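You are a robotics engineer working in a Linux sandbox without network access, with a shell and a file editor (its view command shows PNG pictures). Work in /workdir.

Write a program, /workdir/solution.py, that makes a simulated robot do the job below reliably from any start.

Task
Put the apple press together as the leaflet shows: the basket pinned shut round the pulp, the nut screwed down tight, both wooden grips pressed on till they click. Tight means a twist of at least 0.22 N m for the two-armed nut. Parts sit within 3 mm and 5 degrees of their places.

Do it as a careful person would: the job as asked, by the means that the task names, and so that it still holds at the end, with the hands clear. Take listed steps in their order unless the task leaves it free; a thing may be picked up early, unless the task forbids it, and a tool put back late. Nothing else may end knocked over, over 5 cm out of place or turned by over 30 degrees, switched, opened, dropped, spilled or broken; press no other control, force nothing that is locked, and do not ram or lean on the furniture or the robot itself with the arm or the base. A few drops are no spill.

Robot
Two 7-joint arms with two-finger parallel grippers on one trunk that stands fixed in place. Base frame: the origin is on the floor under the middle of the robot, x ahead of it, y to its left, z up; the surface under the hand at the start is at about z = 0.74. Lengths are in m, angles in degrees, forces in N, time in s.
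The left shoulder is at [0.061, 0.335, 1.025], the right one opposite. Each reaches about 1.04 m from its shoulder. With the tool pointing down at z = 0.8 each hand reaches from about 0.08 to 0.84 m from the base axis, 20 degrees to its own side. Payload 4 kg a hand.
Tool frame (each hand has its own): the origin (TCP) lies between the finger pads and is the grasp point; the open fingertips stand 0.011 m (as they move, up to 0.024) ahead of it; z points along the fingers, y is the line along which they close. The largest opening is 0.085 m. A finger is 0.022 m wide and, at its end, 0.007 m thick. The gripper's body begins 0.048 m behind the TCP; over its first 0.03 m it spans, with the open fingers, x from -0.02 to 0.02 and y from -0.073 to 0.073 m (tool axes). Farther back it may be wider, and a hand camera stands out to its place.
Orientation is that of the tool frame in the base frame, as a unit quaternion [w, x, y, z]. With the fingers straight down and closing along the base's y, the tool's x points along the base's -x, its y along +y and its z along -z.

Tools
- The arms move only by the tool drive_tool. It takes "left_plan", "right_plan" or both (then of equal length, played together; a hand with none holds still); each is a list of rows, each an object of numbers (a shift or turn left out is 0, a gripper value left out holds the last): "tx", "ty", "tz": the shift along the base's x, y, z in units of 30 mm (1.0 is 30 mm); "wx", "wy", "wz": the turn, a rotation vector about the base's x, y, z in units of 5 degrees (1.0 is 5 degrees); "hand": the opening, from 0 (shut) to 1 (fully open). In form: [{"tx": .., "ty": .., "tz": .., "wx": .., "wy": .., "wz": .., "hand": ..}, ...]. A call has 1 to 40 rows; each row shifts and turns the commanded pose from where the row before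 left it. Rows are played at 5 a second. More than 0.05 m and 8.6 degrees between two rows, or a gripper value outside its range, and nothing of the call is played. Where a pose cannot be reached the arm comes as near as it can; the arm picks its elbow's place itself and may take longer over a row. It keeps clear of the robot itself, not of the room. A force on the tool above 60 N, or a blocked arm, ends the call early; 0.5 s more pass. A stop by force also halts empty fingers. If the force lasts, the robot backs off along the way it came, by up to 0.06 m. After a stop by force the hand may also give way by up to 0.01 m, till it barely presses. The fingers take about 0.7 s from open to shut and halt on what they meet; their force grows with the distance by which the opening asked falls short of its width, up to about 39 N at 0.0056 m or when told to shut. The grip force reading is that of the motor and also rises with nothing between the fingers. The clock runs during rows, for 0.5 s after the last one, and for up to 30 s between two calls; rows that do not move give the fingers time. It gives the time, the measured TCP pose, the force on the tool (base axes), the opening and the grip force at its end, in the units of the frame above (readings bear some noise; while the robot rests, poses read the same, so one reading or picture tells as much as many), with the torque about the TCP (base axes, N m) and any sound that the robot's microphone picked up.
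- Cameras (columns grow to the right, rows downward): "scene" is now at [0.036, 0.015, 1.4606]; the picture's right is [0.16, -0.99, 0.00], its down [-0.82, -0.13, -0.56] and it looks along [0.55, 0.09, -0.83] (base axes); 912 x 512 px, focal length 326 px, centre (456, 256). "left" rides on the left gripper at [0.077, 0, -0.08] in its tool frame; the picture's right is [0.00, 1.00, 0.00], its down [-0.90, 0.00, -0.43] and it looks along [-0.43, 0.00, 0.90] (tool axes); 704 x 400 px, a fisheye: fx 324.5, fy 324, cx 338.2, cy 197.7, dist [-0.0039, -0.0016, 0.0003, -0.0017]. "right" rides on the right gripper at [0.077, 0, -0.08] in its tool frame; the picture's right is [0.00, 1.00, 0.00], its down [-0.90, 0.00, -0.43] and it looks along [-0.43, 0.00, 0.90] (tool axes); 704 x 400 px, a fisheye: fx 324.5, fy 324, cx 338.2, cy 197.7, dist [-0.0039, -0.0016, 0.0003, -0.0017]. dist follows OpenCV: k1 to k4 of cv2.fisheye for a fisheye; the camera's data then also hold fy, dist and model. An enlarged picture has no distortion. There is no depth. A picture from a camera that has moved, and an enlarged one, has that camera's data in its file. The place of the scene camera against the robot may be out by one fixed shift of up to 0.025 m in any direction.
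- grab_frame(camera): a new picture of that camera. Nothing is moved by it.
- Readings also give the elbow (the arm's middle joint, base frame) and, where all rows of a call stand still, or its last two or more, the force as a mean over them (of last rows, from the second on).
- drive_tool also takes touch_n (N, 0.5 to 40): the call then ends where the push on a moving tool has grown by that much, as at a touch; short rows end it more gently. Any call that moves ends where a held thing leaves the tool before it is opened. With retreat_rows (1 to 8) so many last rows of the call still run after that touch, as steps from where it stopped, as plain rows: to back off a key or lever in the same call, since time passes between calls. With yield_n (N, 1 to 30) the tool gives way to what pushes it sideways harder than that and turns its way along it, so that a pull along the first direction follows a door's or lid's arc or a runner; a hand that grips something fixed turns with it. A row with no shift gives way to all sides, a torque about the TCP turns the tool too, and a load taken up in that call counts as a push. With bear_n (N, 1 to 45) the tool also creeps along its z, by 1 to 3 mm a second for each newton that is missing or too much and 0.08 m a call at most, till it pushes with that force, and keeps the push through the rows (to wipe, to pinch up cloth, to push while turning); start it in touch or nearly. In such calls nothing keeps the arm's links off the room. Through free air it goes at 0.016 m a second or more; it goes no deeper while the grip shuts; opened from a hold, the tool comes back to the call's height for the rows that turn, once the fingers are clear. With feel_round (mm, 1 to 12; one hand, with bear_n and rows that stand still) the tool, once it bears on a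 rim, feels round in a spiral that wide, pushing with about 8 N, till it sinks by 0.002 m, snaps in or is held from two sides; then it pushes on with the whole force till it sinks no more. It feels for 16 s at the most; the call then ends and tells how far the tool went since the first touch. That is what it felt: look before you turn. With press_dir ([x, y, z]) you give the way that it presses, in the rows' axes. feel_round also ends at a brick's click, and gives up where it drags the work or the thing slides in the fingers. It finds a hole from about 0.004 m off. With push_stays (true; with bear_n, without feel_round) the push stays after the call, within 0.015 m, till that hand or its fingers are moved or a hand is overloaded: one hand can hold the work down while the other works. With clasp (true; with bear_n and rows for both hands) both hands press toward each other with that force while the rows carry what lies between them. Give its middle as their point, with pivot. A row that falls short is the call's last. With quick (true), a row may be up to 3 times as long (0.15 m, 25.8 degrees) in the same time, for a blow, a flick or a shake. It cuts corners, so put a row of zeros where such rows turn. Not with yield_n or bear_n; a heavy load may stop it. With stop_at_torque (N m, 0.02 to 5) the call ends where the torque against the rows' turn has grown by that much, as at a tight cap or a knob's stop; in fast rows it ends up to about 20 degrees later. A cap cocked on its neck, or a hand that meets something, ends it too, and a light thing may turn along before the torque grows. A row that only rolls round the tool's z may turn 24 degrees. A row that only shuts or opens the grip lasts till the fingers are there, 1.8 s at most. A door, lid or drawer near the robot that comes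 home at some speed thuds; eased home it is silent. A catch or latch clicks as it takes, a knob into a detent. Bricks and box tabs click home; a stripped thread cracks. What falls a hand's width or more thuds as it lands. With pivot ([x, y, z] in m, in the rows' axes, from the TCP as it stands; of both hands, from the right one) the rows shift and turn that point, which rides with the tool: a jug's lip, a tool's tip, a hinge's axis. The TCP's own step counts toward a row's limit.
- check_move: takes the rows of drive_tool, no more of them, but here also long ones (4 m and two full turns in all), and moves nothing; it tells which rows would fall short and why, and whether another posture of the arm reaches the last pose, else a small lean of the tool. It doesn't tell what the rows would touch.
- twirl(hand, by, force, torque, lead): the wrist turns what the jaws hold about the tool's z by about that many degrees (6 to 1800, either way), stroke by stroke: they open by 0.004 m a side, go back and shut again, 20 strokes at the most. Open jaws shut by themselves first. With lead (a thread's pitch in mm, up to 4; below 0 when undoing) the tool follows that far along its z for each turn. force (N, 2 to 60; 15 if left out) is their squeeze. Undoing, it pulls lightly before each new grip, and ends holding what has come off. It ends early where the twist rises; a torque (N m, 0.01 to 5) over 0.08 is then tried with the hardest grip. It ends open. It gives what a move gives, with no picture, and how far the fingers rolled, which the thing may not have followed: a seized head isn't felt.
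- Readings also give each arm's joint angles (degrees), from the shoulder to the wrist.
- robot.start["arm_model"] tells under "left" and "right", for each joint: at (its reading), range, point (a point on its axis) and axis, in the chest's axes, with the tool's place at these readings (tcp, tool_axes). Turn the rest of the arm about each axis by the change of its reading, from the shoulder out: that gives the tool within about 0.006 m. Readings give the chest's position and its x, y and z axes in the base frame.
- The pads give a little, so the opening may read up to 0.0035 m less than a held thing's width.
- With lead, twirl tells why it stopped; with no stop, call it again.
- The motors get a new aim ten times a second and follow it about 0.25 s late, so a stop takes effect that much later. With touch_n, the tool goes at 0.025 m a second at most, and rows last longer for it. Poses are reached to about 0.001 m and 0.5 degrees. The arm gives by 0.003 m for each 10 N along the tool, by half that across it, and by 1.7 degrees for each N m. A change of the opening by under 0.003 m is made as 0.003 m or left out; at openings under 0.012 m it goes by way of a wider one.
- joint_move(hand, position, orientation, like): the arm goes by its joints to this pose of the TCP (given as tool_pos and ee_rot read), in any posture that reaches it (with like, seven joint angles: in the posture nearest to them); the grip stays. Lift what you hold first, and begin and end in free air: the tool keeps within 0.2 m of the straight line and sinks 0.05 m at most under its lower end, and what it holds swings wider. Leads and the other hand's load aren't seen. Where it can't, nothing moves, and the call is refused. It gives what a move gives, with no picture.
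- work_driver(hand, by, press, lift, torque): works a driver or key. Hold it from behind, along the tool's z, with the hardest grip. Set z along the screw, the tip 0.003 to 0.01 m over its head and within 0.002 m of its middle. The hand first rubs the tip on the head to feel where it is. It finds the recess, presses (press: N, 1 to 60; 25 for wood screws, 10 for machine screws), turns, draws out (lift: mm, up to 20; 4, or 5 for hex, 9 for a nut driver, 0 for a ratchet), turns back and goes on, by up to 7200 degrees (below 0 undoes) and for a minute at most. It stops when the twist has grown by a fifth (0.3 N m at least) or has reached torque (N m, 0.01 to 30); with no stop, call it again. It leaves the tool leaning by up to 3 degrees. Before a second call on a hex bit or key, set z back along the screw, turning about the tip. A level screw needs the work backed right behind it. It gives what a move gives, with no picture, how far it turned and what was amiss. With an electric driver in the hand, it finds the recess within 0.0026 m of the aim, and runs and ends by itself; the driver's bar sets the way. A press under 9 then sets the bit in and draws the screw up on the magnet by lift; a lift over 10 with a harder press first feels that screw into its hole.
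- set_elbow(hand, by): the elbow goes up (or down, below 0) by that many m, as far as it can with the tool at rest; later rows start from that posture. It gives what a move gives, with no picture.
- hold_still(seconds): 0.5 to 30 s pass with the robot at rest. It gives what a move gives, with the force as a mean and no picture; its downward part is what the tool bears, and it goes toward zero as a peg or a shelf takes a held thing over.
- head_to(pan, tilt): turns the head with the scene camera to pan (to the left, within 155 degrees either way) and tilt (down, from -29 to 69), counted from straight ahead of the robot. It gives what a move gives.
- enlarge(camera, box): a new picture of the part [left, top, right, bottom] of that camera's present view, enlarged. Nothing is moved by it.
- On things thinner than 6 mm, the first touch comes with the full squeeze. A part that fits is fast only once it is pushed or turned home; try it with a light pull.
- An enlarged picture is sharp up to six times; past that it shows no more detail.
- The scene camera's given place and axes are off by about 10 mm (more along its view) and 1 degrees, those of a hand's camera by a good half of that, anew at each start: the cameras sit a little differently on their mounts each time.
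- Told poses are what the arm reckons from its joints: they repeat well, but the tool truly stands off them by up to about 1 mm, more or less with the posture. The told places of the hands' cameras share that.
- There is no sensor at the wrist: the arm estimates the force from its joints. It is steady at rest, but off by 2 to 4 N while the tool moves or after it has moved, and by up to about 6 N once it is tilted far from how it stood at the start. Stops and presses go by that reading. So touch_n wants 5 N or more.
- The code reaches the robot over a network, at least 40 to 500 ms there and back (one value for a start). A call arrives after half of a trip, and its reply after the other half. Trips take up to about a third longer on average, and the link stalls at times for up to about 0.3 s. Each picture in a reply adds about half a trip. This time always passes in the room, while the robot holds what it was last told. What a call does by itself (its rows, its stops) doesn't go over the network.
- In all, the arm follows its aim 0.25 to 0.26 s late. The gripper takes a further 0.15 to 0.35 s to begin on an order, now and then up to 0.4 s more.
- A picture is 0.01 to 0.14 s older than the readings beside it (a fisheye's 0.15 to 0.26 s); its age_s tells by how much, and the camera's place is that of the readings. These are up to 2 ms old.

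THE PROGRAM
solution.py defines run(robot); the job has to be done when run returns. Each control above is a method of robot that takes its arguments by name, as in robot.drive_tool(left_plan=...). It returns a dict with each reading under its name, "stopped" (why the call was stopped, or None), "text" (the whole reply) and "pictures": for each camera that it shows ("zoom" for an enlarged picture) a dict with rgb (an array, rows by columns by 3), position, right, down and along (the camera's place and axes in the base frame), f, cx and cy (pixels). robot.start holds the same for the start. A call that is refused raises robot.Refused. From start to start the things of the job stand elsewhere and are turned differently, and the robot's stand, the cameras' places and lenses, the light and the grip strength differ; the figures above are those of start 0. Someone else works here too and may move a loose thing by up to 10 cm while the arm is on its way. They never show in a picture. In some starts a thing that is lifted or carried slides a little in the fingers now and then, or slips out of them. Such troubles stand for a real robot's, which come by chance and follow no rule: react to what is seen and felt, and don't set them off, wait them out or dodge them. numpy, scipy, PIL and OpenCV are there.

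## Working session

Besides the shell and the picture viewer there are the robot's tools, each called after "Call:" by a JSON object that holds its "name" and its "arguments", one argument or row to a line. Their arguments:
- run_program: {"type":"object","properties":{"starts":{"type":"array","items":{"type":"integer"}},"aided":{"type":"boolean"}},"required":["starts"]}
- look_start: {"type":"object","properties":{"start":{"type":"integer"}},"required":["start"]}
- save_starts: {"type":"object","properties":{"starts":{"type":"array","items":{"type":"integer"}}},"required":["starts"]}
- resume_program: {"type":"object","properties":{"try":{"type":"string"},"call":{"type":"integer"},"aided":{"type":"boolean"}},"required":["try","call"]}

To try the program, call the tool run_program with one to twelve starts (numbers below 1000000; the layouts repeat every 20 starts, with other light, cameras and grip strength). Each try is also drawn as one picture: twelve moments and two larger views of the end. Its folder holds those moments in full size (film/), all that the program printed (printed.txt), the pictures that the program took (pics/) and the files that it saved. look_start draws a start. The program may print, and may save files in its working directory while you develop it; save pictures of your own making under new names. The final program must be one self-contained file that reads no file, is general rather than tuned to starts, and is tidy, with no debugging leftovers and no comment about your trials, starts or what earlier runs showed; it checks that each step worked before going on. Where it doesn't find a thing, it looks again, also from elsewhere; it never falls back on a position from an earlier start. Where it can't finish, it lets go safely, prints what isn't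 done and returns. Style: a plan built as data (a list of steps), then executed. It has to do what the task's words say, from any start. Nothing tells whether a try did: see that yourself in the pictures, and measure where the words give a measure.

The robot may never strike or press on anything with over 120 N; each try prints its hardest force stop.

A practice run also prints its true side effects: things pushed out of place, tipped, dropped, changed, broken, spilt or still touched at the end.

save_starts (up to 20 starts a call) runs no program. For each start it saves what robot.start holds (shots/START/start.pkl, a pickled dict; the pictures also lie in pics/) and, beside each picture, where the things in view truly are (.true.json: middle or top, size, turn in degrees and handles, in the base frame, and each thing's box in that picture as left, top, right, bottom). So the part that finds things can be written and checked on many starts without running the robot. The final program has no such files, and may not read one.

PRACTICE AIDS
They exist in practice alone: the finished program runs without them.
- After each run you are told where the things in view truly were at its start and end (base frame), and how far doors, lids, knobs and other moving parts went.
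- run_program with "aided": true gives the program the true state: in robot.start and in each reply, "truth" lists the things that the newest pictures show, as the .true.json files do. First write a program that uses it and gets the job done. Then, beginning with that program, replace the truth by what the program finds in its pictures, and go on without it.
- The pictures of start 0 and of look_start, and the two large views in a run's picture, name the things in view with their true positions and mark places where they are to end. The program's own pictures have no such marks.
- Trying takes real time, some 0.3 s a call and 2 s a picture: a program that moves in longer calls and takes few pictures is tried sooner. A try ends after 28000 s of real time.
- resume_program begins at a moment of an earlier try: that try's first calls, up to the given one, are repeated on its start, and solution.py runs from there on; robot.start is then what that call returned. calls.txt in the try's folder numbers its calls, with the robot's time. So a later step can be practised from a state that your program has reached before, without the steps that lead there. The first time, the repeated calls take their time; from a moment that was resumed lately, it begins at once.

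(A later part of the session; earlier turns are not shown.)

```bash
cd /workdir; ls -la runs/ | tail -20; for d in runs/012_*; do echo == $d; ls -la $d; tail -15 $d/log.txt | cut -c1-250; cat $d/printed.txt | tail -20; done
```

```text
total 64
drwxr-xr-x 16 agent agent 4096 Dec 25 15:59 .
drwxr-xr-x  7 agent agent 4096 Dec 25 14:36 ..
drwxr-xr-x  4 agent agent 4096 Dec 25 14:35 002_start0
drwxr-xr-x  4 agent agent 4096 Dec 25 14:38 003_start0
drwxr-xr-x  4 agent agent 4096 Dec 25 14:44 004_start0
drwxr-xr-x  4 agent agent 4096 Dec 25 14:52 005_start0
drwxr-xr-x  4 agent agent 4096 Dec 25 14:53 006_start0
drwxr-xr-x  4 agent agent 4096 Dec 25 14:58 007_start0
drwxr-xr-x  4 agent agent 4096 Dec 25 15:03 008_start0
drwxr-xr-x  4 agent agent 4096 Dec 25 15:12 009_start0
drwxr-xr-x  4 agent agent 4096 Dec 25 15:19 010_start0
drwxr-xr-x  4 agent agent 4096 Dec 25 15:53 011_start1
drwxr-xr-x  4 agent agent 4096 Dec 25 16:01 012_start2
drwxr-xr-x  4 agent agent 4096 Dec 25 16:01 012_start3
drwxr-xr-x  4 agent agent 4096 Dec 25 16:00 012_start4
drwxr-xr-x  4 agent agent 4096 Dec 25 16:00 012_start5
== runs/012_start2
total 32212
drwxr-xr-x  4 agent agent     4096 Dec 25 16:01 .
drwxr-xr-x 16 agent agent     4096 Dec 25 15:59 ..
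-rw-r--r--  1 agent agent     1322 Jan  1  1970 calls.txt
drwxr-xr-x  2 agent agent     4096 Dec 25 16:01 film
-rw-r--r--  1 agent agent  1634168 Jan  1  1970 film.png
-rw-r--r--  1 agent agent     7747 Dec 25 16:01 log.txt
drwxr-xr-x  2 agent agent     4096 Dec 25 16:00 pics
-rw-r--r--  1 agent agent        0 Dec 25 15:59 printed.txt
-rw-r--r--  1 agent agent 31271541 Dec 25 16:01 rec.pkl
-rw-r--r--  1 agent agent    47801 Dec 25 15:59 solution.py
 129.2     #62 drive l [ 360.5  499.8 1099.7] yaw -160.2 lean 0.4 F [-0.7, -0.9, 0.8] w 0.0851 j7 12.5  
 132.0     #63 drive r [ 427.4 -199.3 1083.3] yaw -159.6 lean 13.9 F [-0.8, 1.5, -1.9] w 0.0851 j7 36.1  
 132.0 cand leaflet 0.27 [ 649. -167.] False
 132.0   fit #65 LEAFLET q 0.14 [ 644.  -162.3  740. ] yaw -40.7 tilt 0.0 d [ 0.  -0.3  0. ] 
 132.0 confirm leaflet 0.14 0.14
 132.0 cand leaflet 0.25 [376. -24.] False
 132.0   fit #66 LEAFLET q 0.20 [374.4 -24.3 740. ] yaw 24.2 tilt 0.0 d [-1.6  4.7  0. ] 
 132.0 confirm leaflet 0.16 0.2
 132.0 cand leaflet 0.24 [ 506. -245.] False
 132.0   fit #67 LEAFLET q 0.19 [ 501.6 -233.1  740. ] yaw -27.9 tilt 0.0 d [0.6 1.9 0. ] 
 132.0 confirm leaflet 0.15 0.19
 132.0 cand leaflet 0.22 [ 350. -323.] False
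 132.0   fit #68 LEAFLET q 0.22 [ 344.3 -324.4  740. ] yaw 34.9 tilt 0.0 d [-5.7 -1.4  0. ] 
 132.0 confirm leaflet 0.17 0.22
 132.0 NOTDONE not found: leaflet
== runs/012_start3
total 33396
drwxr-xr-x  4 agent agent     4096 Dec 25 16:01 .
drwxr-xr-x 16 agent agent     4096 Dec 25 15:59 ..
-rw-r--r--  1 agent agent     1632 Jan  1  1970 calls.txt
drwxr-xr-x  2 agent agent     4096 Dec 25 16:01 film
-rw-r--r--  1 agent agent  1658240 Jan  1  1970 film.png
-rw-r--r--  1 agent agent    12623 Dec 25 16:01 log.txt
drwxr-xr-x  2 agent agent     4096 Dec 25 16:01 pics
-rw-r--r--  1 agent agent        0 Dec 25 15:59 printed.txt
-rw-r--r--  1 agent agent 32449734 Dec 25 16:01 rec.pkl
-rw-r--r--  1 agent agent    47801 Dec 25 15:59 solution.py
 147.7     #76 drive l [ 360.9  499.6 1099.8] yaw -160.0 lean 0.1 F [-0.9, 0.4, 2.5] w 0.0853 j7 13.9  
 149.5     #77 drive r [ 324.8 -372.6 1083. ] yaw 171.9 lean 14.1 F [-1.0, 1.3, -1.1] w 0.0853 j7 18.7  
 149.5 cand disc 0.38 [ 529.5 -191.5] False
 149.5   fit #79 DISC q 0.08 [ 524.9 -194.9  740. ] yaw -3.3 tilt 0.0 d [ 0.4 -3.4  0. ] | true-err [-95.1 -91.9   0. ] yaw 105.7 truetilt 0
 149.5 confirm disc 0.13 0.08
 152.8     #80 drive r [ 360.7 -420.1 1100.5] yaw 165.1 lean 0.5 F [-1.2, 0.7, 0.1] w 0.0853 j7 1.8  
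 156.3     #81 drive l [ 450.7  125.7 1083.2] yaw 151.9 lean 14.0 F [-1.3, 2.3, 0.5] w 0.0853 j7 3.3  
 156.3 cand disc 0.61 [487. -69.] True
 156.3 cand disc 0.38 [669. -69.] False
 156.3   fit #83 DISC q 0.15 [655.7 -74.8 740. ] yaw -2.0 tilt 0.0 d [-0.8 -0.8 -0. ] | true-err [35.7 28.2 -0. ] yaw 107.0 truetilt 0
 156.3 confirm disc 0.06 0.15
 156.3 cand disc 0.37 [ 558.5 -101.5] False
 156.3   fit #84 DISC q 0.10 [ 564.6 -103.4  740. ] yaw 4.8 tilt 0.0 d [-1.4  0.6 -0. ] | true-err [-55.4  -0.4  -0. ] yaw 113.8 truetilt 0
 156.3 confirm disc 0.1 0.1
 156.3 NOTDONE not found: disc
== runs/012_start4
total 21160
drwxr-xr-x  4 agent agent     4096 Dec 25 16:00 .
drwxr-xr-x 16 agent agent     4096 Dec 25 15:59 ..
-rw-r--r--  1 agent agent     1067 Jan  1  1970 calls.txt
drwxr-xr-x  2 agent agent     4096 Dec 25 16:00 film
-rw-r--r--  1 agent agent  1608824 Jan  1  1970 film.png
-rw-r--r--  1 agent agent     5545 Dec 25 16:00 log.txt
drwxr-xr-x  2 agent agent     4096 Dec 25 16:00 pics
-rw-r--r--  1 agent agent        0 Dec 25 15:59 printed.txt
-rw-r--r--  1 agent agent 19976592 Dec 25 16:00 rec.pkl
-rw-r--r--  1 agent agent    47801 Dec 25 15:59 solution.py
  92.1 cand leaflet 0.35 [370. -43.] False
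  92.1   fit #48 LEAFLET q 0.35 [368.6 -32.8 740. ] yaw 0.0 tilt 0.0 d [-6.4  0.2  0. ] 
  92.1 confirm leaflet 0.19 0.35
  95.5     #49 drive l [ 445.6  391.7 1083.2] yaw -171.3 lean 14.0 F [0.6, -0.1, -1.7] w 0.0851 j7 1.5  
  95.5 cand leaflet 0.26 [396. 569.] False
  95.5   fit #51 LEAFLET q 0.29 [402.8 572.2 739.9] yaw 0.1 tilt 0.0 d [-3.2 -1.8 -0.1] 
  95.5 confirm leaflet 0.15 0.29
  95.5 cand leaflet 0.21 [305. 413.] False
  98.1     #52 drive l [ 359.7  500.3 1100.6] yaw -160.0 lean 0.0 F [-0.7, 0.1, -1.3] w 0.0851 j7 13.8  
 100.5     #53 drive r [ 428.2 -198.6 1083.3] yaw -160.0 lean 14.0 F [0.4, -0.3, -0.4] w 0.0851 j7 -4.0  
 100.5 cand leaflet 0.29 [415. -24.] False
 100.5   fit #55 LEAFLET q 0.21 [414.3 -25.2 740. ] yaw -12.1 tilt 0.0 d [-0.7 -6.2 -0. ] 
 100.5 confirm leaflet 0.21 0.21
 100.5 cand leaflet 0.21 [ 311. -362.] False
 100.5 NOTDONE not found: leaflet
== runs/012_start5
total 24996
drwxr-xr-x  4 agent agent     4096 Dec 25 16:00 .
drwxr-xr-x 16 agent agent     4096 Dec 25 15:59 ..
-rw-r--r--  1 agent agent     1124 Jan  1  1970 calls.txt
drwxr-xr-x  2 agent agent     4096 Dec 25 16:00 film
-rw-r--r--  1 agent agent  1642444 Jan  1  1970 film.png
-rw-r--r--  1 agent agent     5991 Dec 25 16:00 log.txt
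drwxr-xr-x  2 agent agent     4096 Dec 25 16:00 pics
-rw-r--r--  1 agent agent        0 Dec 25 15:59 printed.txt
-rw-r--r--  1 agent agent 23875528 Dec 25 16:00 rec.pkl
-rw-r--r--  1 agent agent    47801 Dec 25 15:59 solution.py
 102.9 cand leaflet 0.22 [682. 243.] False
 102.9 cand leaflet 0.21 [422. 139.] False
 102.9 cand leaflet 0.21 [357. -69.] False
 106.2     #52 drive l [ 444.8  391.7 1083.4] yaw -171.7 lean 13.8 F [0.6, -1.0, 2.4] w 0.0851 j7 2.1  
 106.2 cand leaflet 0.26 [396. 569.] False
 106.2   fit #54 LEAFLET q 0.24 [385.9 561.3 740. ] yaw 6.2 tilt 0.0 d [-0.1  2.3  0. ] 
 106.2 confirm leaflet 0.12 0.24
 106.2 cand leaflet 0.23 [409. 322.] False
 106.2   fit #55 LEAFLET q 0.14 [408.1 327.6 740. ] yaw 5.7 tilt 0.0 d [ 4.1 -4.4 -0. ] 
 106.2 confirm leaflet 0.14 0.14
 109.7     #56 drive l [ 360.3  499.4 1100.5] yaw -159.8 lean 0.3 F [-0.8, 0.7, 1.1] w 0.0851 j7 12.7  
 112.3     #57 drive r [ 427.8 -198.9 1084.2] yaw -159.7 lean 14.1 F [0.5, -0.2, 2.1] w 0.0851 j7 0.5  
 112.3 cand leaflet 0.27 [441. -37.] True
 112.3 cand leaflet 0.22 [ 415. -297.] False
 112.3 NOTDONE not found: leaflet
```

```bash
cd /workdir/dev; wc -l *.py *.sh; cat p1_shapes.py
```

```text
   17 aid.py
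   59 base0.py
   49 dbg.py
   54 e1.py
   14 e2.py
   87 geo.py
   10 lib.py
   14 meas.py
  229 p1_shapes.py
  213 p2_vision.py
  113 p3_motion.py
  428 p4_job.py
   46 rp.py
   10 sheet.py
   16 t.py
   36 t1.py
   20 t2.py
    8 t3.py
   14 t4.py
    9 t5.py
   16 tr.py
    1 build.sh
    2 lg.sh
    1 lg2.sh
 1466 total
"""Puts the apple press together as its leaflet shows.

Every part is known by its shape and colours. The hand cameras find the parts by these models, on
the table, in the fingers and on the press. PLAN, at the end of the file, lists the leaflet's steps.
Lengths are in m and angles in degrees, unless a name or a comment says otherwise.
"""
from copy import copy
from dataclasses import dataclass
from functools import cache

import cv2
import numpy as np
from scipy.spatial import cKDTree
from scipy.spatial.transform import Rotation

MM = 0.001
TABLE = 0.74
X, Y, Z = np.eye(3)


# ---------------------------------------------------------------------------------------- poses

def pose(place=(0, 0, 0), turn=(0, 0, 0)):
    """A 4 x 4 pose from a place and a rotation vector."""
    result = np.eye(4)
    result[:3, :3] = Rotation.from_rotvec(np.asarray(turn, float), degrees=True).as_matrix()
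    result[:3, 3] = place
    return result


def raised(frame, by):
    return pose(by * Z) @ frame


def inverse(frame):
    return np.linalg.inv(frame)


def carry(frame, points):
    """Points given in a frame, as seen from outside it."""
    return np.asarray(points) @ frame[:3, :3].T + frame[:3, 3]


def unit(vectors):
    return vectors / np.maximum(np.linalg.norm(vectors, axis=-1, keepdims=True), 1e-12)


def wrap(angle):
    return (angle + 180) % 360 - 180


def bearing(vector):
    return np.degrees(np.arctan2(vector[1], vector[0]))


def toward(angle):
    return np.array([np.cos(np.radians(angle)), np.sin(np.radians(angle)), 0])


def angle_between(a, b):
    return np.degrees(np.arccos(np.clip(unit(a) @ unit(b), -1, 1)))


def swing(a, b):
    """The rotation vector that takes direction a to direction b by the shortest way."""
    return unit(np.cross(a, b)) * angle_between(a, b)


def tilt(frame):
    return angle_between(frame[:3, 2], Z)


def apart(a, b):
    """The distance between two poses, seen from above."""
    return np.linalg.norm(a[:2, 3] - b[:2, 3])


# --------------------------------------------------------------------------------------- shapes

@dataclass
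class Piece:
    """A closed solid: a cross-section (second axis of grid) swept along a path (first axis)."""
    grid: np.ndarray
    colour: str
    traced: bool = True


def capped(grid):
    """Closes both ends of an open sweep."""
    first, last = (np.broadcast_to(end.mean(0), end.shape)[None] for end in (grid[0], grid[-1]))
    return np.concatenate([first, grid, last])


def lathe(colour, profile, at=(0, 0), arc=None, traced=True):
    """A solid of revolution; profile lists (radius, height) in mm, outward and then upward."""
    radius, height = np.array(profile, float).T
    start, end = arc or (0, 360)
    count = int(np.ceil((end - start) / 360 * (8 * np.sqrt(radius.max()) if traced else 20)))
    angles = np.radians(np.linspace(start, end, count + 1))[:, None]
    grid = np.stack([at[0] + radius * np.cos(angles), at[1] + radius * np.sin(angles),
                     height + 0 * angles], -1) * MM
    return Piece(capped(grid) if arc else grid[:-1], colour, traced)


def block(colour, xs, ys, zs, traced=True):
    """A box between the given bounds, in mm."""
    (x0, x1), (y0, y1), (z0, z1) = sorted(xs), sorted(ys), sorted(zs)
    grid = [[(x0, y, z0), (x1, y, z0), (x1, y, z1), (x0, y, z1)] for y in (y0, y1)]
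    return Piece(capped(np.array(grid, float) * MM), colour, traced)


def cover(quads, spacing):
    """Points all over some faces."""
    points = []
    for a, b, c, d in quads:
        s, t = (np.linspace(0, 1, 2 + int(np.linalg.norm(side) / spacing))[:, None] for side in (b - a, d - a))
        points += [(1 - k) * (a + s * (b - a)) + k * (d + s * (c - d)) for k in t]
    points = np.concatenate(points)
    return points[np.unique(np.round(points / spacing), axis=0, return_index=True)[1]]


class Shape:
    """The faces of some pieces, points on those faces, and points along the edges between them."""

    def __init__(self, *pieces, spacing=2 * MM):
        quads, colours, edges = [], [], []
        for piece in pieces:
            a = piece.grid
            b, d = np.roll(a, -1, 0), np.roll(a, -1, 1)
            corners = np.stack([a, b, np.roll(b, -1, 1), d], 2)
            area = np.cross(corners[:, :, 2] - a, d - b)
            real = np.linalg.norm(area, axis=2) > 1e-10
            normal = unit(area)
            quads.append(corners[real])
            colours += [piece.colour] * real.sum()
            for end, axis in ((b, 1), (d, 0)) if piece.traced else ():
                keep = real & np.roll(real, 1, axis) & (np.linalg.norm(end - a, axis=2) > 1e-6)
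                for p, q, n, m in zip(a[keep], end[keep], normal[keep], np.roll(normal, 1, axis)[keep]):
                    count = max(1, round(np.linalg.norm(q - p) / spacing)) if n @ m < 0.9999 else 0
                    edges += [(p + (q - p) * (i + 0.5) / count, unit(q - p), n, m, piece.colour)
                              for i in range(count)]
        self.quads, self.colours = np.concatenate(quads), np.array(colours)
        self.normals = unit(np.cross(self.quads[:, 2] - self.quads[:, 0], self.quads[:, 3] - self.quads[:, 1]))
        self.points, self.tangents, self.left, self.right, self.edge_colours = (
            np.array([edge[i] for edge in edges]) for i in range(5))
        self.cloud = cover(self.quads, 2 * spacing)
        self.middle = (self.cloud.min(0) + self.cloud.max(0)) / 2
        self.radius = np.linalg.norm(self.cloud - self.middle, axis=1).max()

    def facing(self, eye):
        return ((eye - self.quads[:, 0]) * self.normals).sum(1) > 0

    def hides(self, eye, points):
        """Which points lie behind this shape, seen from eye (all in the shape's frame)."""
        front = self.facing(eye)
        quads, normals = self.quads[front] - eye, self.normals[front]
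        rays = (points - eye).astype(np.float32)
        hit = rays @ normals.T < (quads[:, 0] * normals).sum(1) - 0.3 * MM
        for i in range(4):
            hit &= rays @ np.cross(quads[:, i], quads[:, (i + 1) % 4]).T.astype(np.float32) <= 0
        return hit.any(1)


def basket_half(eye_colour, low, high):
    eye = [(3.75, low), (8, low), (8, high), (5.3, high), (3.75, high - 1.3)]
    return Shape(
        *(lathe("wood", [(56.5, 0), (64, 0), (64, 85), (56.5, 85)], arc=(a - 8.8, a + 8.8))
          for a in range(-80, 81, 20)),
        *(lathe("black", [(64, z), (65.7, z), (65.7, z + 13), (64, z + 13)], arc=(-88, 88), traced=False)
          for z in (14, 58)),
        *(lathe(eye_colour, eye, at=(0, y)) for y in (-80, 80)),
        spacing=3 * MM)


def ring(colour, radius, height, bevel):
    return Shape(lathe(colour, [
        (9, 1.5), (10.5, 0), (radius - bevel, 0), (radius, bevel), (radius, height - bevel),
        (radius - bevel, height), (10.5, height), (9, height - 1.5)]))


# The press's x axis points along the spout, a basket half's to its middle stave, the nut's along an arm.
PAN = Shape(
    lathe("red", [(87, 30), (92, 30), (92, 42.2), (87, 42.8)], arc=(6, 354)),
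    lathe("red", [(0, 24), (88, 24), (88, 30), (0, 30)], traced=False),
    block("red", (88, 118), (-9, 9), (26, 30), traced=False),
    *(block("red", (91, 118.5), (side * 9, side * 12.5), (26, 40)) for side in (-1, 1)),
    lathe("pulp", [(0, 30), (54, 30), (54, 85), (49, 90), (0, 90)], traced=False),
    lathe("steel", [(0, 90), (7.8, 90), (7.8, 177), (0, 177)], traced=False),
    lathe("steel", [(0, 177), (8, 177), (8, 178), (5.5, 181.5), (0, 181.5)]),
    spacing=3 * MM)
BLACK_HALF = basket_half("black", 45, 58.4)
RED_HALF = basket_half("red", 59.3, 73)
PIN = Shape(
    lathe("steel", [(0, 0), (1.5, 0), (3, 3), (3, 32), (0, 32)]),
    lathe("brass", [(0, 32), (7.5, 32), (7.5, 52), (5.5, 54), (0, 54)]), spacing=1 * MM)
HOLDER = Shape(block("wood", (-25, 25), (-25, 25), (0, 36)))
DISC = Shape(lathe("wood", [(9.2, 0), (54, 0), (54.3, 11.5), (53.5, 13), (20, 13), (20, 32), (9.2, 32)]))
SPACER = ring("brown", 25, 15, 1)
WASHER = ring("steel", 19, 8, 0.4)
NUT = Shape(
    lathe("red", [(8.3, 0), (15.5, 0), (15.5, 24), (9.4, 24), (8.3, 22.8)]),
    *(block("red", (side * 15, side * 45), (-5.8, 5.8), (9, 17)) for side in (-1, 1)),
    *(lathe("red", [(0, 10), (9, 10), (9, 19), (0, 19)], at=(x, 0)) for x in (-53, 53)),
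    *(lathe("steel", [(0, 19), (4, 19), (4, 38), (2.7, 40), (0, 40)], at=(x, 0)) for x in (-53, 53)))
GRIP = Shape(lathe("wood", [(4.3, 0), (10, 0), (10, 20), (12, 25), (12, 37), (9, 42), (0, 42), (0, 21), (4.3, 21)]),
             spacing=1.5 * MM)
LEAFLET = Shape(Piece(capped(np.array(
    [[(-96, y, 0), (96, y, 0), (1, y, 265), (-1, y, 265)] for y in (-210, 210)]) * MM), "paper"), spacing=10 * MM)


def fingertip(opening):
    """How far the fingertips stand ahead of the TCP: they swing on a link as they open."""
    return np.sqrt(0.0575 ** 2 - (opening / 2 - 0.0058) ** 2) - 0.0332


@cache
def hand_shape(opening, whole=True):
    """The fingers and the palm in the tool frame, at an opening in mm; with whole, also the wrist and camera."""
    gap, tip = opening / 2, fingertip(opening * MM) / MM
    boxes = [((-20, 20), (-40, 40), (-80, -48))]
    for side in (-1, 1):
        boxes += [((-11.5, 11.5), (side * gap, side * (gap + 8)), (tip - 20, tip)),
                  ((-13, 13), (side * gap, side * (gap + 15)), (tip - 38, tip - 18)),
                  ((-19, 19), (side * gap, side * (gap + 33)), (tip - 62, tip - 38)),
                  ((-19, 19), (side * 20, side * (62 + 0.28 * gap)), (-80, tip - 62))]
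    if whole:
        boxes += [((-40, 40), (-45, 45), (-140, -78)), ((-55, 55), (-55, 55), (-330, -140)),
                  ((40, 97), (-20, 20), (-115, -82)), ((40, 100), (-62, 62), (-190, -125))]
    return Shape(*(block("black", *box, traced=False) for box in boxes), spacing=4 * MM)
```

```bash
cd /workdir/dev; cat p2_vision.py p3_motion.py
```

```text
# --------------------------------------------------------------------------------------- vision

# Middle and spread of log(red / green), log(blue / green) and log(brightness), in a picture
# that is balanced so that the table reads TABLE_RGB.
TABLE_RGB = np.array([120, 150, 120])
COLOURS = {
    "table": ((-0.21, -0.21, -0.2), (0.035, 0.06, 0.6)),
    "wood": ((0.24, -0.5, -0.6), (0.1, 0.12, 0.6)),
    "brown": ((0.28, -0.31, -0.9), (0.12, 0.09, 0.35)),
    "red": ((0.88, -0.18, -1.0), (0.27, 0.12, 0.6)),
    "black": ((-0.06, -0.14, -1.8), (0.09, 0.1, 0.45)),
    "steel": ((-0.05, -0.15, -0.2), (0.04, 0.07, 0.5)),
    "brass": ((0.17, -1.15, -0.6), (0.16, 0.23, 0.6)),
    "paper": ((-0.04, -0.13, 0.25), (0.05, 0.07, 0.3)),
}


def table_colour(rgb, expected=None):
    """The colour of the table in a picture: of its green pixels, or of those with the expected hue."""
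    pixels = rgb[::4, ::4].reshape(-1, 3).astype(float)
    pixels = pixels[pixels.min(1) > 50]
    if expected is None:
        return np.median(pixels[pixels.argmax(1) == 1], 0)
    alike = pixels[np.ptp(np.log(pixels / expected), axis=1) < 0.06]
    return expected * np.median(alike / expected) if len(alike) > rgb.size / 500 else expected


def sample(image, pixels):
    flat = pixels.reshape(-1, pixels.shape[-2], 2).astype(np.float32)
    values = cv2.remap(image, flat, None, cv2.INTER_LINEAR, borderMode=cv2.BORDER_REPLICATE)
    return values.reshape(pixels.shape[:-1] + image.shape[2:])


class View:
    """A picture with its camera. mount corrects the camera's told pose; fingers is (shape, pose)."""

    def __init__(self, picture, mount, table, fingers=None):
        self.lens, self.mount, self.fingers = picture, mount, fingers
        self.told = np.eye(4)
        self.told[:3] = np.column_stack([picture[key] for key in ("right", "down", "along", "position")])
        self.rgb = cv2.GaussianBlur((picture["rgb"] * TABLE_RGB / table + 6).astype(np.float32), (0, 0), 0.9)
        red, green, blue = np.moveaxis(self.rgb, 2, 0)
        self.features = np.log(np.stack([red / green, blue / green, (red + green + blue) / 408], 2))
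        self.maps = {}

    @property
    def eye(self):
        return (self.told @ self.mount)[:3, 3]

    def project(self, points, change=np.eye(4)):
        lens, seen = self.lens, carry(inverse(self.told @ self.mount @ change), points)
        scale = 1 / np.maximum(seen[..., 2], 1e-3)
        if lens.get("model") == "fisheye":
            aside = np.maximum(np.hypot(seen[..., 0], seen[..., 1]), 1e-9)
            angle = np.minimum(np.arctan2(aside, seen[..., 2]), 1.3)
            scale = angle * np.polyval([*lens["dist"][::-1], 1], angle ** 2) / aside
        return seen[..., :2] * scale[..., None] * (lens["f"], lens.get("fy", lens["f"])) + (lens["cx"], lens["cy"])

    def shows(self, points):
        pixels = self.project(points)
        return ((pixels > 3) & (pixels < np.array(self.rgb.shape[1::-1]) - 4)).all(-1)

    def likeness(self, colour):
        """How well each pixel agrees with a colour, from 0 to 1."""
        if colour not in self.maps:
            middle, spread = np.array(COLOURS[colour], np.float32)
            self.maps[colour] = 1 / (1 + ((((self.features - middle) / spread) ** 2).sum(2) / 7) ** 3)
        return self.maps[colour]


@dataclass
class Edges:
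    """Points on the visible edges of a shape; rim marks those on its outline."""
    points: np.ndarray
    outward: np.ndarray
    colours: np.ndarray
    rim: np.ndarray


def visible_edges(view, shape, frame, most, blockers=()):
    eye = carry(inverse(frame), view.eye)
    rays = unit(eye - shape.points)
    left, right = (rays * shape.left).sum(1), (rays * shape.right).sum(1)
    rim = left * right < 0
    crease = (np.minimum(left, right) > 0.1) & ((shape.left * shape.right).sum(1) < 0.8)
    across = np.cross(shape.tangents, rays)
    chosen = np.flatnonzero((rim | crease) & (np.linalg.norm(across, axis=1) > 0.25))
    chosen = chosen[view.shows(carry(frame, shape.points[chosen]))] if blockers else chosen
    chosen = chosen[::1 + len(chosen) // most]
    for other, place in [(shape, frame), *blockers]:
        there = inverse(place) @ frame
        chosen = chosen[~other.hides(carry(there, eye), carry(there, shape.points[chosen]))]
    across = unit(across[chosen])
    across *= np.sign((across * (shape.left + shape.right)[chosen]).sum(1) + 1e-9)[:, None]
    return Edges(shape.points[chosen], across, shape.edge_colours[chosen], rim[chosen])


def contrast(view, shape, frame, shifts, margin):
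    """For each shift of a shape: how well each of its colours ends, and the table begins, along its outline."""
    edges = visible_edges(view, shape, frame, 300)
    eye = carry(inverse(frame), view.eye)
    inside, outside = (edges.points + side * margin * edges.outward for side in (-1, 1))
    outline = edges.rim & shape.hides(eye, 2 * inside - eye) & ~shape.hides(eye, 2 * outside - eye)
    # Upright steel mirrors the table, so it only counts where there is nothing else.
    colours = set(edges.colours[outline]) - {"steel"} or set(edges.colours[outline])
    scores, weights = [np.zeros(len(shifts))], [1e-6]
    for colour in sorted(colours):
        group = np.flatnonzero(outline & (edges.colours == colour))
        weights.append(np.sqrt(len(group)))
        group = group[::1 + len(group) // 36]
        inner, outer = (view.project(carry(frame, side[group]) + shifts[:, None]) for side in (inside, outside))
        own, other = view.likeness(colour), (1 - view.likeness(colour) + view.likeness("table")) / 2
        scores.append(np.log((sample(own, inner) * sample(other, outer)).mean(1) + 0.02))
    return np.exp(np.average(scores, 0, weights)) * bool(colours)


def grid(step, *reaches):
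    """Shifts on a lattice that reaches so far along each of the given vectors."""
    counts = [round(np.linalg.norm(reach) / step) for reach in reaches]
    lattice = np.stack(np.meshgrid(*(np.arange(-n, n + 1) for n in counts)), -1).reshape(-1, len(reaches))
    return lattice @ unit(np.array(reaches)) * step


def search(view, shape, frames, shifts, margin):
    """The best places of a shape among all frames and shifts, as (score, pose), best first."""
    found = []
    for frame in frames:
        scores = contrast(view, shape, frame, shifts, margin)
        for _ in range(3):
            best = scores.argmax()
            found.append((scores[best], pose(shifts[best]) @ frame))
            scores[np.linalg.norm(shifts - shifts[best], axis=1) < shape.radius] = -1
    distinct = []
    for score, frame in sorted(found, key=lambda item: -item[0]):
        middle = carry(frame, shape.middle)
        if all(np.linalg.norm(middle - carry(other, shape.middle)) > 0.6 * shape.radius for _, other in distinct):
            distinct.append((score, frame))
    return distinct


def match_edges(view, frame, edges, reach):
    """Looks across each edge for the picture's own. Gives pixels, normals, pixels a metre and strengths."""
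    points = carry(frame, edges.points)
    pixels = view.project(points)
    normals = (view.project(carry(frame, edges.points + MM * edges.outward)) - pixels) / MM
    scales = np.linalg.norm(normals, axis=1)
    normals = unit(normals)
    width = max(reach * np.median(scales), 1.5)
    steps = np.arange(-int(2 * width) - 8, int(2 * width) + 9) / 2
    line = pixels[:, None] + normals[:, None] * steps[:, None]
    rgb = sample(view.rgb, line)
    slope = np.linalg.norm(np.roll(rgb, -2, 1) - np.roll(rgb, 2, 1), axis=2)
    slope[:, :2] = slope[:, -2:] = 0
    strength = slope / (0.05 * rgb.mean(2) + 4)
    peak = (slope >= np.roll(slope, 1, 1)) & (slope >= np.roll(slope, -1, 1)) & (abs(steps) <= width)
    score = peak * strength ** 2 / (strength ** 2 + 1)
    for colour in np.unique(edges.colours):
        group = edges.colours == colour
        own = sample(view.likeness(colour) - 0.5 * view.likeness("table"), line[group])
        score[group] *= 0.6 + 0.25 * np.roll(own, 6, 1) - 0.15 * np.roll(own, -6, 1) * edges.rim[group, None]
    rows, best = np.arange(len(points)), (score * np.exp(-(steps / width) ** 2)).argmax(1).clip(1, len(steps) - 2)
    before, at, after = (slope[rows, best + i] for i in (-1, 0, 1))
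    offsets = steps[best] + np.clip((before - after) / np.minimum(before - 2 * at + after, -1e-6), -1, 1) / 4
    return pixels + normals * offsets[:, None], normals, scales, score[rows, best] * view.shows(points)


@dataclass
class Fit:
    """A pose, the share of the shape's edges that the pictures bear out, and the camera's correction."""
    frame: np.ndarray
    quality: float
    change: np.ndarray


def refine(views, shape, start, spread, axes=np.eye(4), blockers=(), reach=4 * MM, mount_spread=(0,) * 6):
    """Fits a shape's edges to pictures. spread: how far it may shift (mm) and turn about the given axes."""
    centre = axes.copy()
    centre[:3, 3] = carry(start, shape.middle)
    spreads = np.array([*spread, *mount_spread]) * np.tile([MM, MM, MM, 1, 1, 1], 2)
    free = np.eye(12)[spreads > 0] * spreads

    def unpack(values):
        v = values @ free
        return centre @ pose(v[:3], v[3:6]) @ inverse(centre) @ start, pose(v[6:9], v[9:])

    def misses(values):
        frame, change = unpack(values)
        return np.concatenate([((view.project(carry(frame, edges.points), change) - pixels) * normals).sum(1) / scales
                               for view, edges, (pixels, normals, scales, _) in matches])

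    values = np.zeros(len(free))
    for width in np.repeat(np.geomspace(reach, 0.8 * MM, 5), 2):
        frame, change = unpack(values)
        matches = []
        for view in views:
            moved = copy(view)
            moved.mount = view.mount @ change
            edges = visible_edges(moved, shape, frame, 700, [view.fingers, *blockers])
            if len(edges.points) < 8:
                return Fit(start, 0, np.eye(4))
            matches.append((view, edges, match_edges(moved, frame, edges, width)))
        scales, strengths = (np.concatenate([match[2][i] for match in matches]) for i in (2, 3))
        noise = np.maximum(width / 3, 0.6 / scales)
        slopes = np.array([misses(values + 1e-3 * step) - misses(values) for step in np.eye(len(free))]).T * 1e3
        for _ in range(3):
            miss = misses(values)
            weights = strengths / (noise ** 2 + miss ** 2) * 60 * len(views) / len(miss)
            values -= np.linalg.solve(slopes.T * weights @ slopes + np.eye(len(free)), slopes.T * weights @ miss + values)
    agreed = np.minimum(strengths / 0.4, 1) * (abs(misses(values)) < 0.4 * MM + 0.7 / scales)
    frame, change = unpack(values)
    return Fit(frame, agreed.mean(), change)


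# ---------------------------------------------------------------------------------------- hands

SHOULDERS = {"left": np.array([0.061, 0.335, 1.025]), "right": np.array([0.061, -0.335, 1.025])}
CAMERA = pose((0.077, 0, -0.08)) @ pose(turn=-25.5 * Y) @ pose(turn=90 * Z)
WIDEST = 0.085
TOUCH = 6


class Trouble(Exception):
    """Something went wrong in a way that another attempt may mend."""


class NotDone(Exception):
    """A step can't be finished."""


def pointing(yaw, pitch=0):
    """The tool pointing down with its camera toward yaw + 180; pitch leans its body away from the camera."""
    return pose(turn=yaw * Z) @ pose(turn=(180 + pitch) * Y)


def lean_and_yaw(tool):
    lean = swing(-Z, tool[:3, 2])
    return lean, bearing(-(pose(turn=-lean) @ tool)[:3, 0])


def drive_row(start, end):
    shift = (end[:3, 3] - start[:3, 3]) / 0.03
    turn = Rotation.from_matrix(end[:3, :3] @ start[:3, :3].T).as_rotvec(degrees=True) / 5
    return dict(zip(("tx", "ty", "tz", "wx", "wy", "wz"), map(float, (*shift, *turn))))


class Hand:
    """One arm with its gripper and camera. readings is shared by both hands and holds the newest reply."""

    def __init__(self, robot, side, readings):
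        self.robot, self.side, self.readings = robot, side, readings
        self.mount, self.calibrated = np.eye(4), False
        self.table = table_colour(readings["pictures"][side]["rgb"])
        self.load = None
        self.hold = None

    @property
    def tool(self):
        w, x, y, z = self.readings[f"{self.side}_ee_rot"]
        return pose(self.readings[f"{self.side}_tool_pos"], Rotation.from_quat([x, y, z, w]).as_rotvec(degrees=True))

    @property
    def opening(self):
        return self.readings[f"{self.side}_grip_width"]

    def call(self, control, **arguments):
        reply = getattr(self.robot, control)(**arguments)
        self.readings.update(reply)
        if self.load:
            part = self.load
            part.frame = self.tool @ self.hold
            if self.opening < part.kind.width / 2 or "left the tool" in reply["text"]:
                self.load, part.known = None, False
                raise Trouble(f"the {part.name} slipped out of the fingers")
        return reply

    def drive(self, rows, **options):
        return self.call("drive_tool", **{f"{self.side}_plan": rows}, **options)

    def wrist(self, tool):
        """Roughly how far the last joint stands from the middle of its range at a pose."""
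        return wrap(lean_and_yaw(tool)[1] - bearing(tool[:3, 3] - SHOULDERS[self.side]) - 180)

    def path(self, start, goal, step):
        """Poses along a straight line, turning the way round that the wrist's range allows."""
        (lean, yaw), (last_lean, last_yaw) = lean_and_yaw(start), lean_and_yaw(goal)
        joint = self.readings[f"{self.side}_joint angles"][6] * (1 if self.side == "right" else -1)
        shift = goal[:3, 3] - start[:3, 3]
        rough = self.wrist(goal) - joint
        turn = wrap(last_yaw - yaw)
        if abs(turn) > 20:
            turn = rough + wrap(turn - rough)
        count = int(max(np.linalg.norm(shift) / step, (abs(turn) + np.linalg.norm(last_lean - lean)) / 8)) + 1
        return [pose(start[:3, 3] + k * shift, lean + k * (last_lean - lean)) @ pointing(yaw + k * turn)
                for k in np.linspace(0, 1, count + 1)]

    def move(self, goal, step=0.035, **options):
        """Goes straight to a pose and settles. Tells whether it got there without a stop."""
        poses = self.path(self.tool, goal, step)
        poses += poses[-1:] * 2
        for first in range(0, len(poses) - 1, 40):
            leg = poses[first:first + 41]
            if self.drive([drive_row(*pair) for pair in zip(leg, leg[1:])], **options)["stopped"]:
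                return False
        return True

    def feel(self, goal, step=3 * MM, force=TOUCH):
        """Goes slowly toward a pose until it touches something. Gives the distance that is left."""
        self.move(goal, step, touch_n=force)
        return np.linalg.norm(goal[:3, 3] - self.tool[:3, 3])

    def spread(self, opening):
        self.load = None
        self.drive([{"hand": float(min(opening / WIDEST, 1))}])

    def look(self, point, half):
        """An enlarged picture that shows a point and so much room round it."""
        seen = carry(inverse(self.tool @ CAMERA), point)
        middle = (338, 198) + 324 * unit(seen[:2]) * np.radians(angle_between(seen, Z))
        size = np.clip(324 * np.arctan(half / np.linalg.norm(seen)), 45, 200)
        middle = np.clip(middle, size, np.array([704, 400]) - size)
        reply = self.call("enlarge", camera=self.side, box=[int(edge) for edge in (*middle - size, *middle + size)])
        picture = reply["pictures"]["zoom"]
        fingers = hand_shape(round(self.opening / MM), False), self.tool
        return View(picture, self.mount, table_colour(picture["rgb"], self.table), fingers)
```

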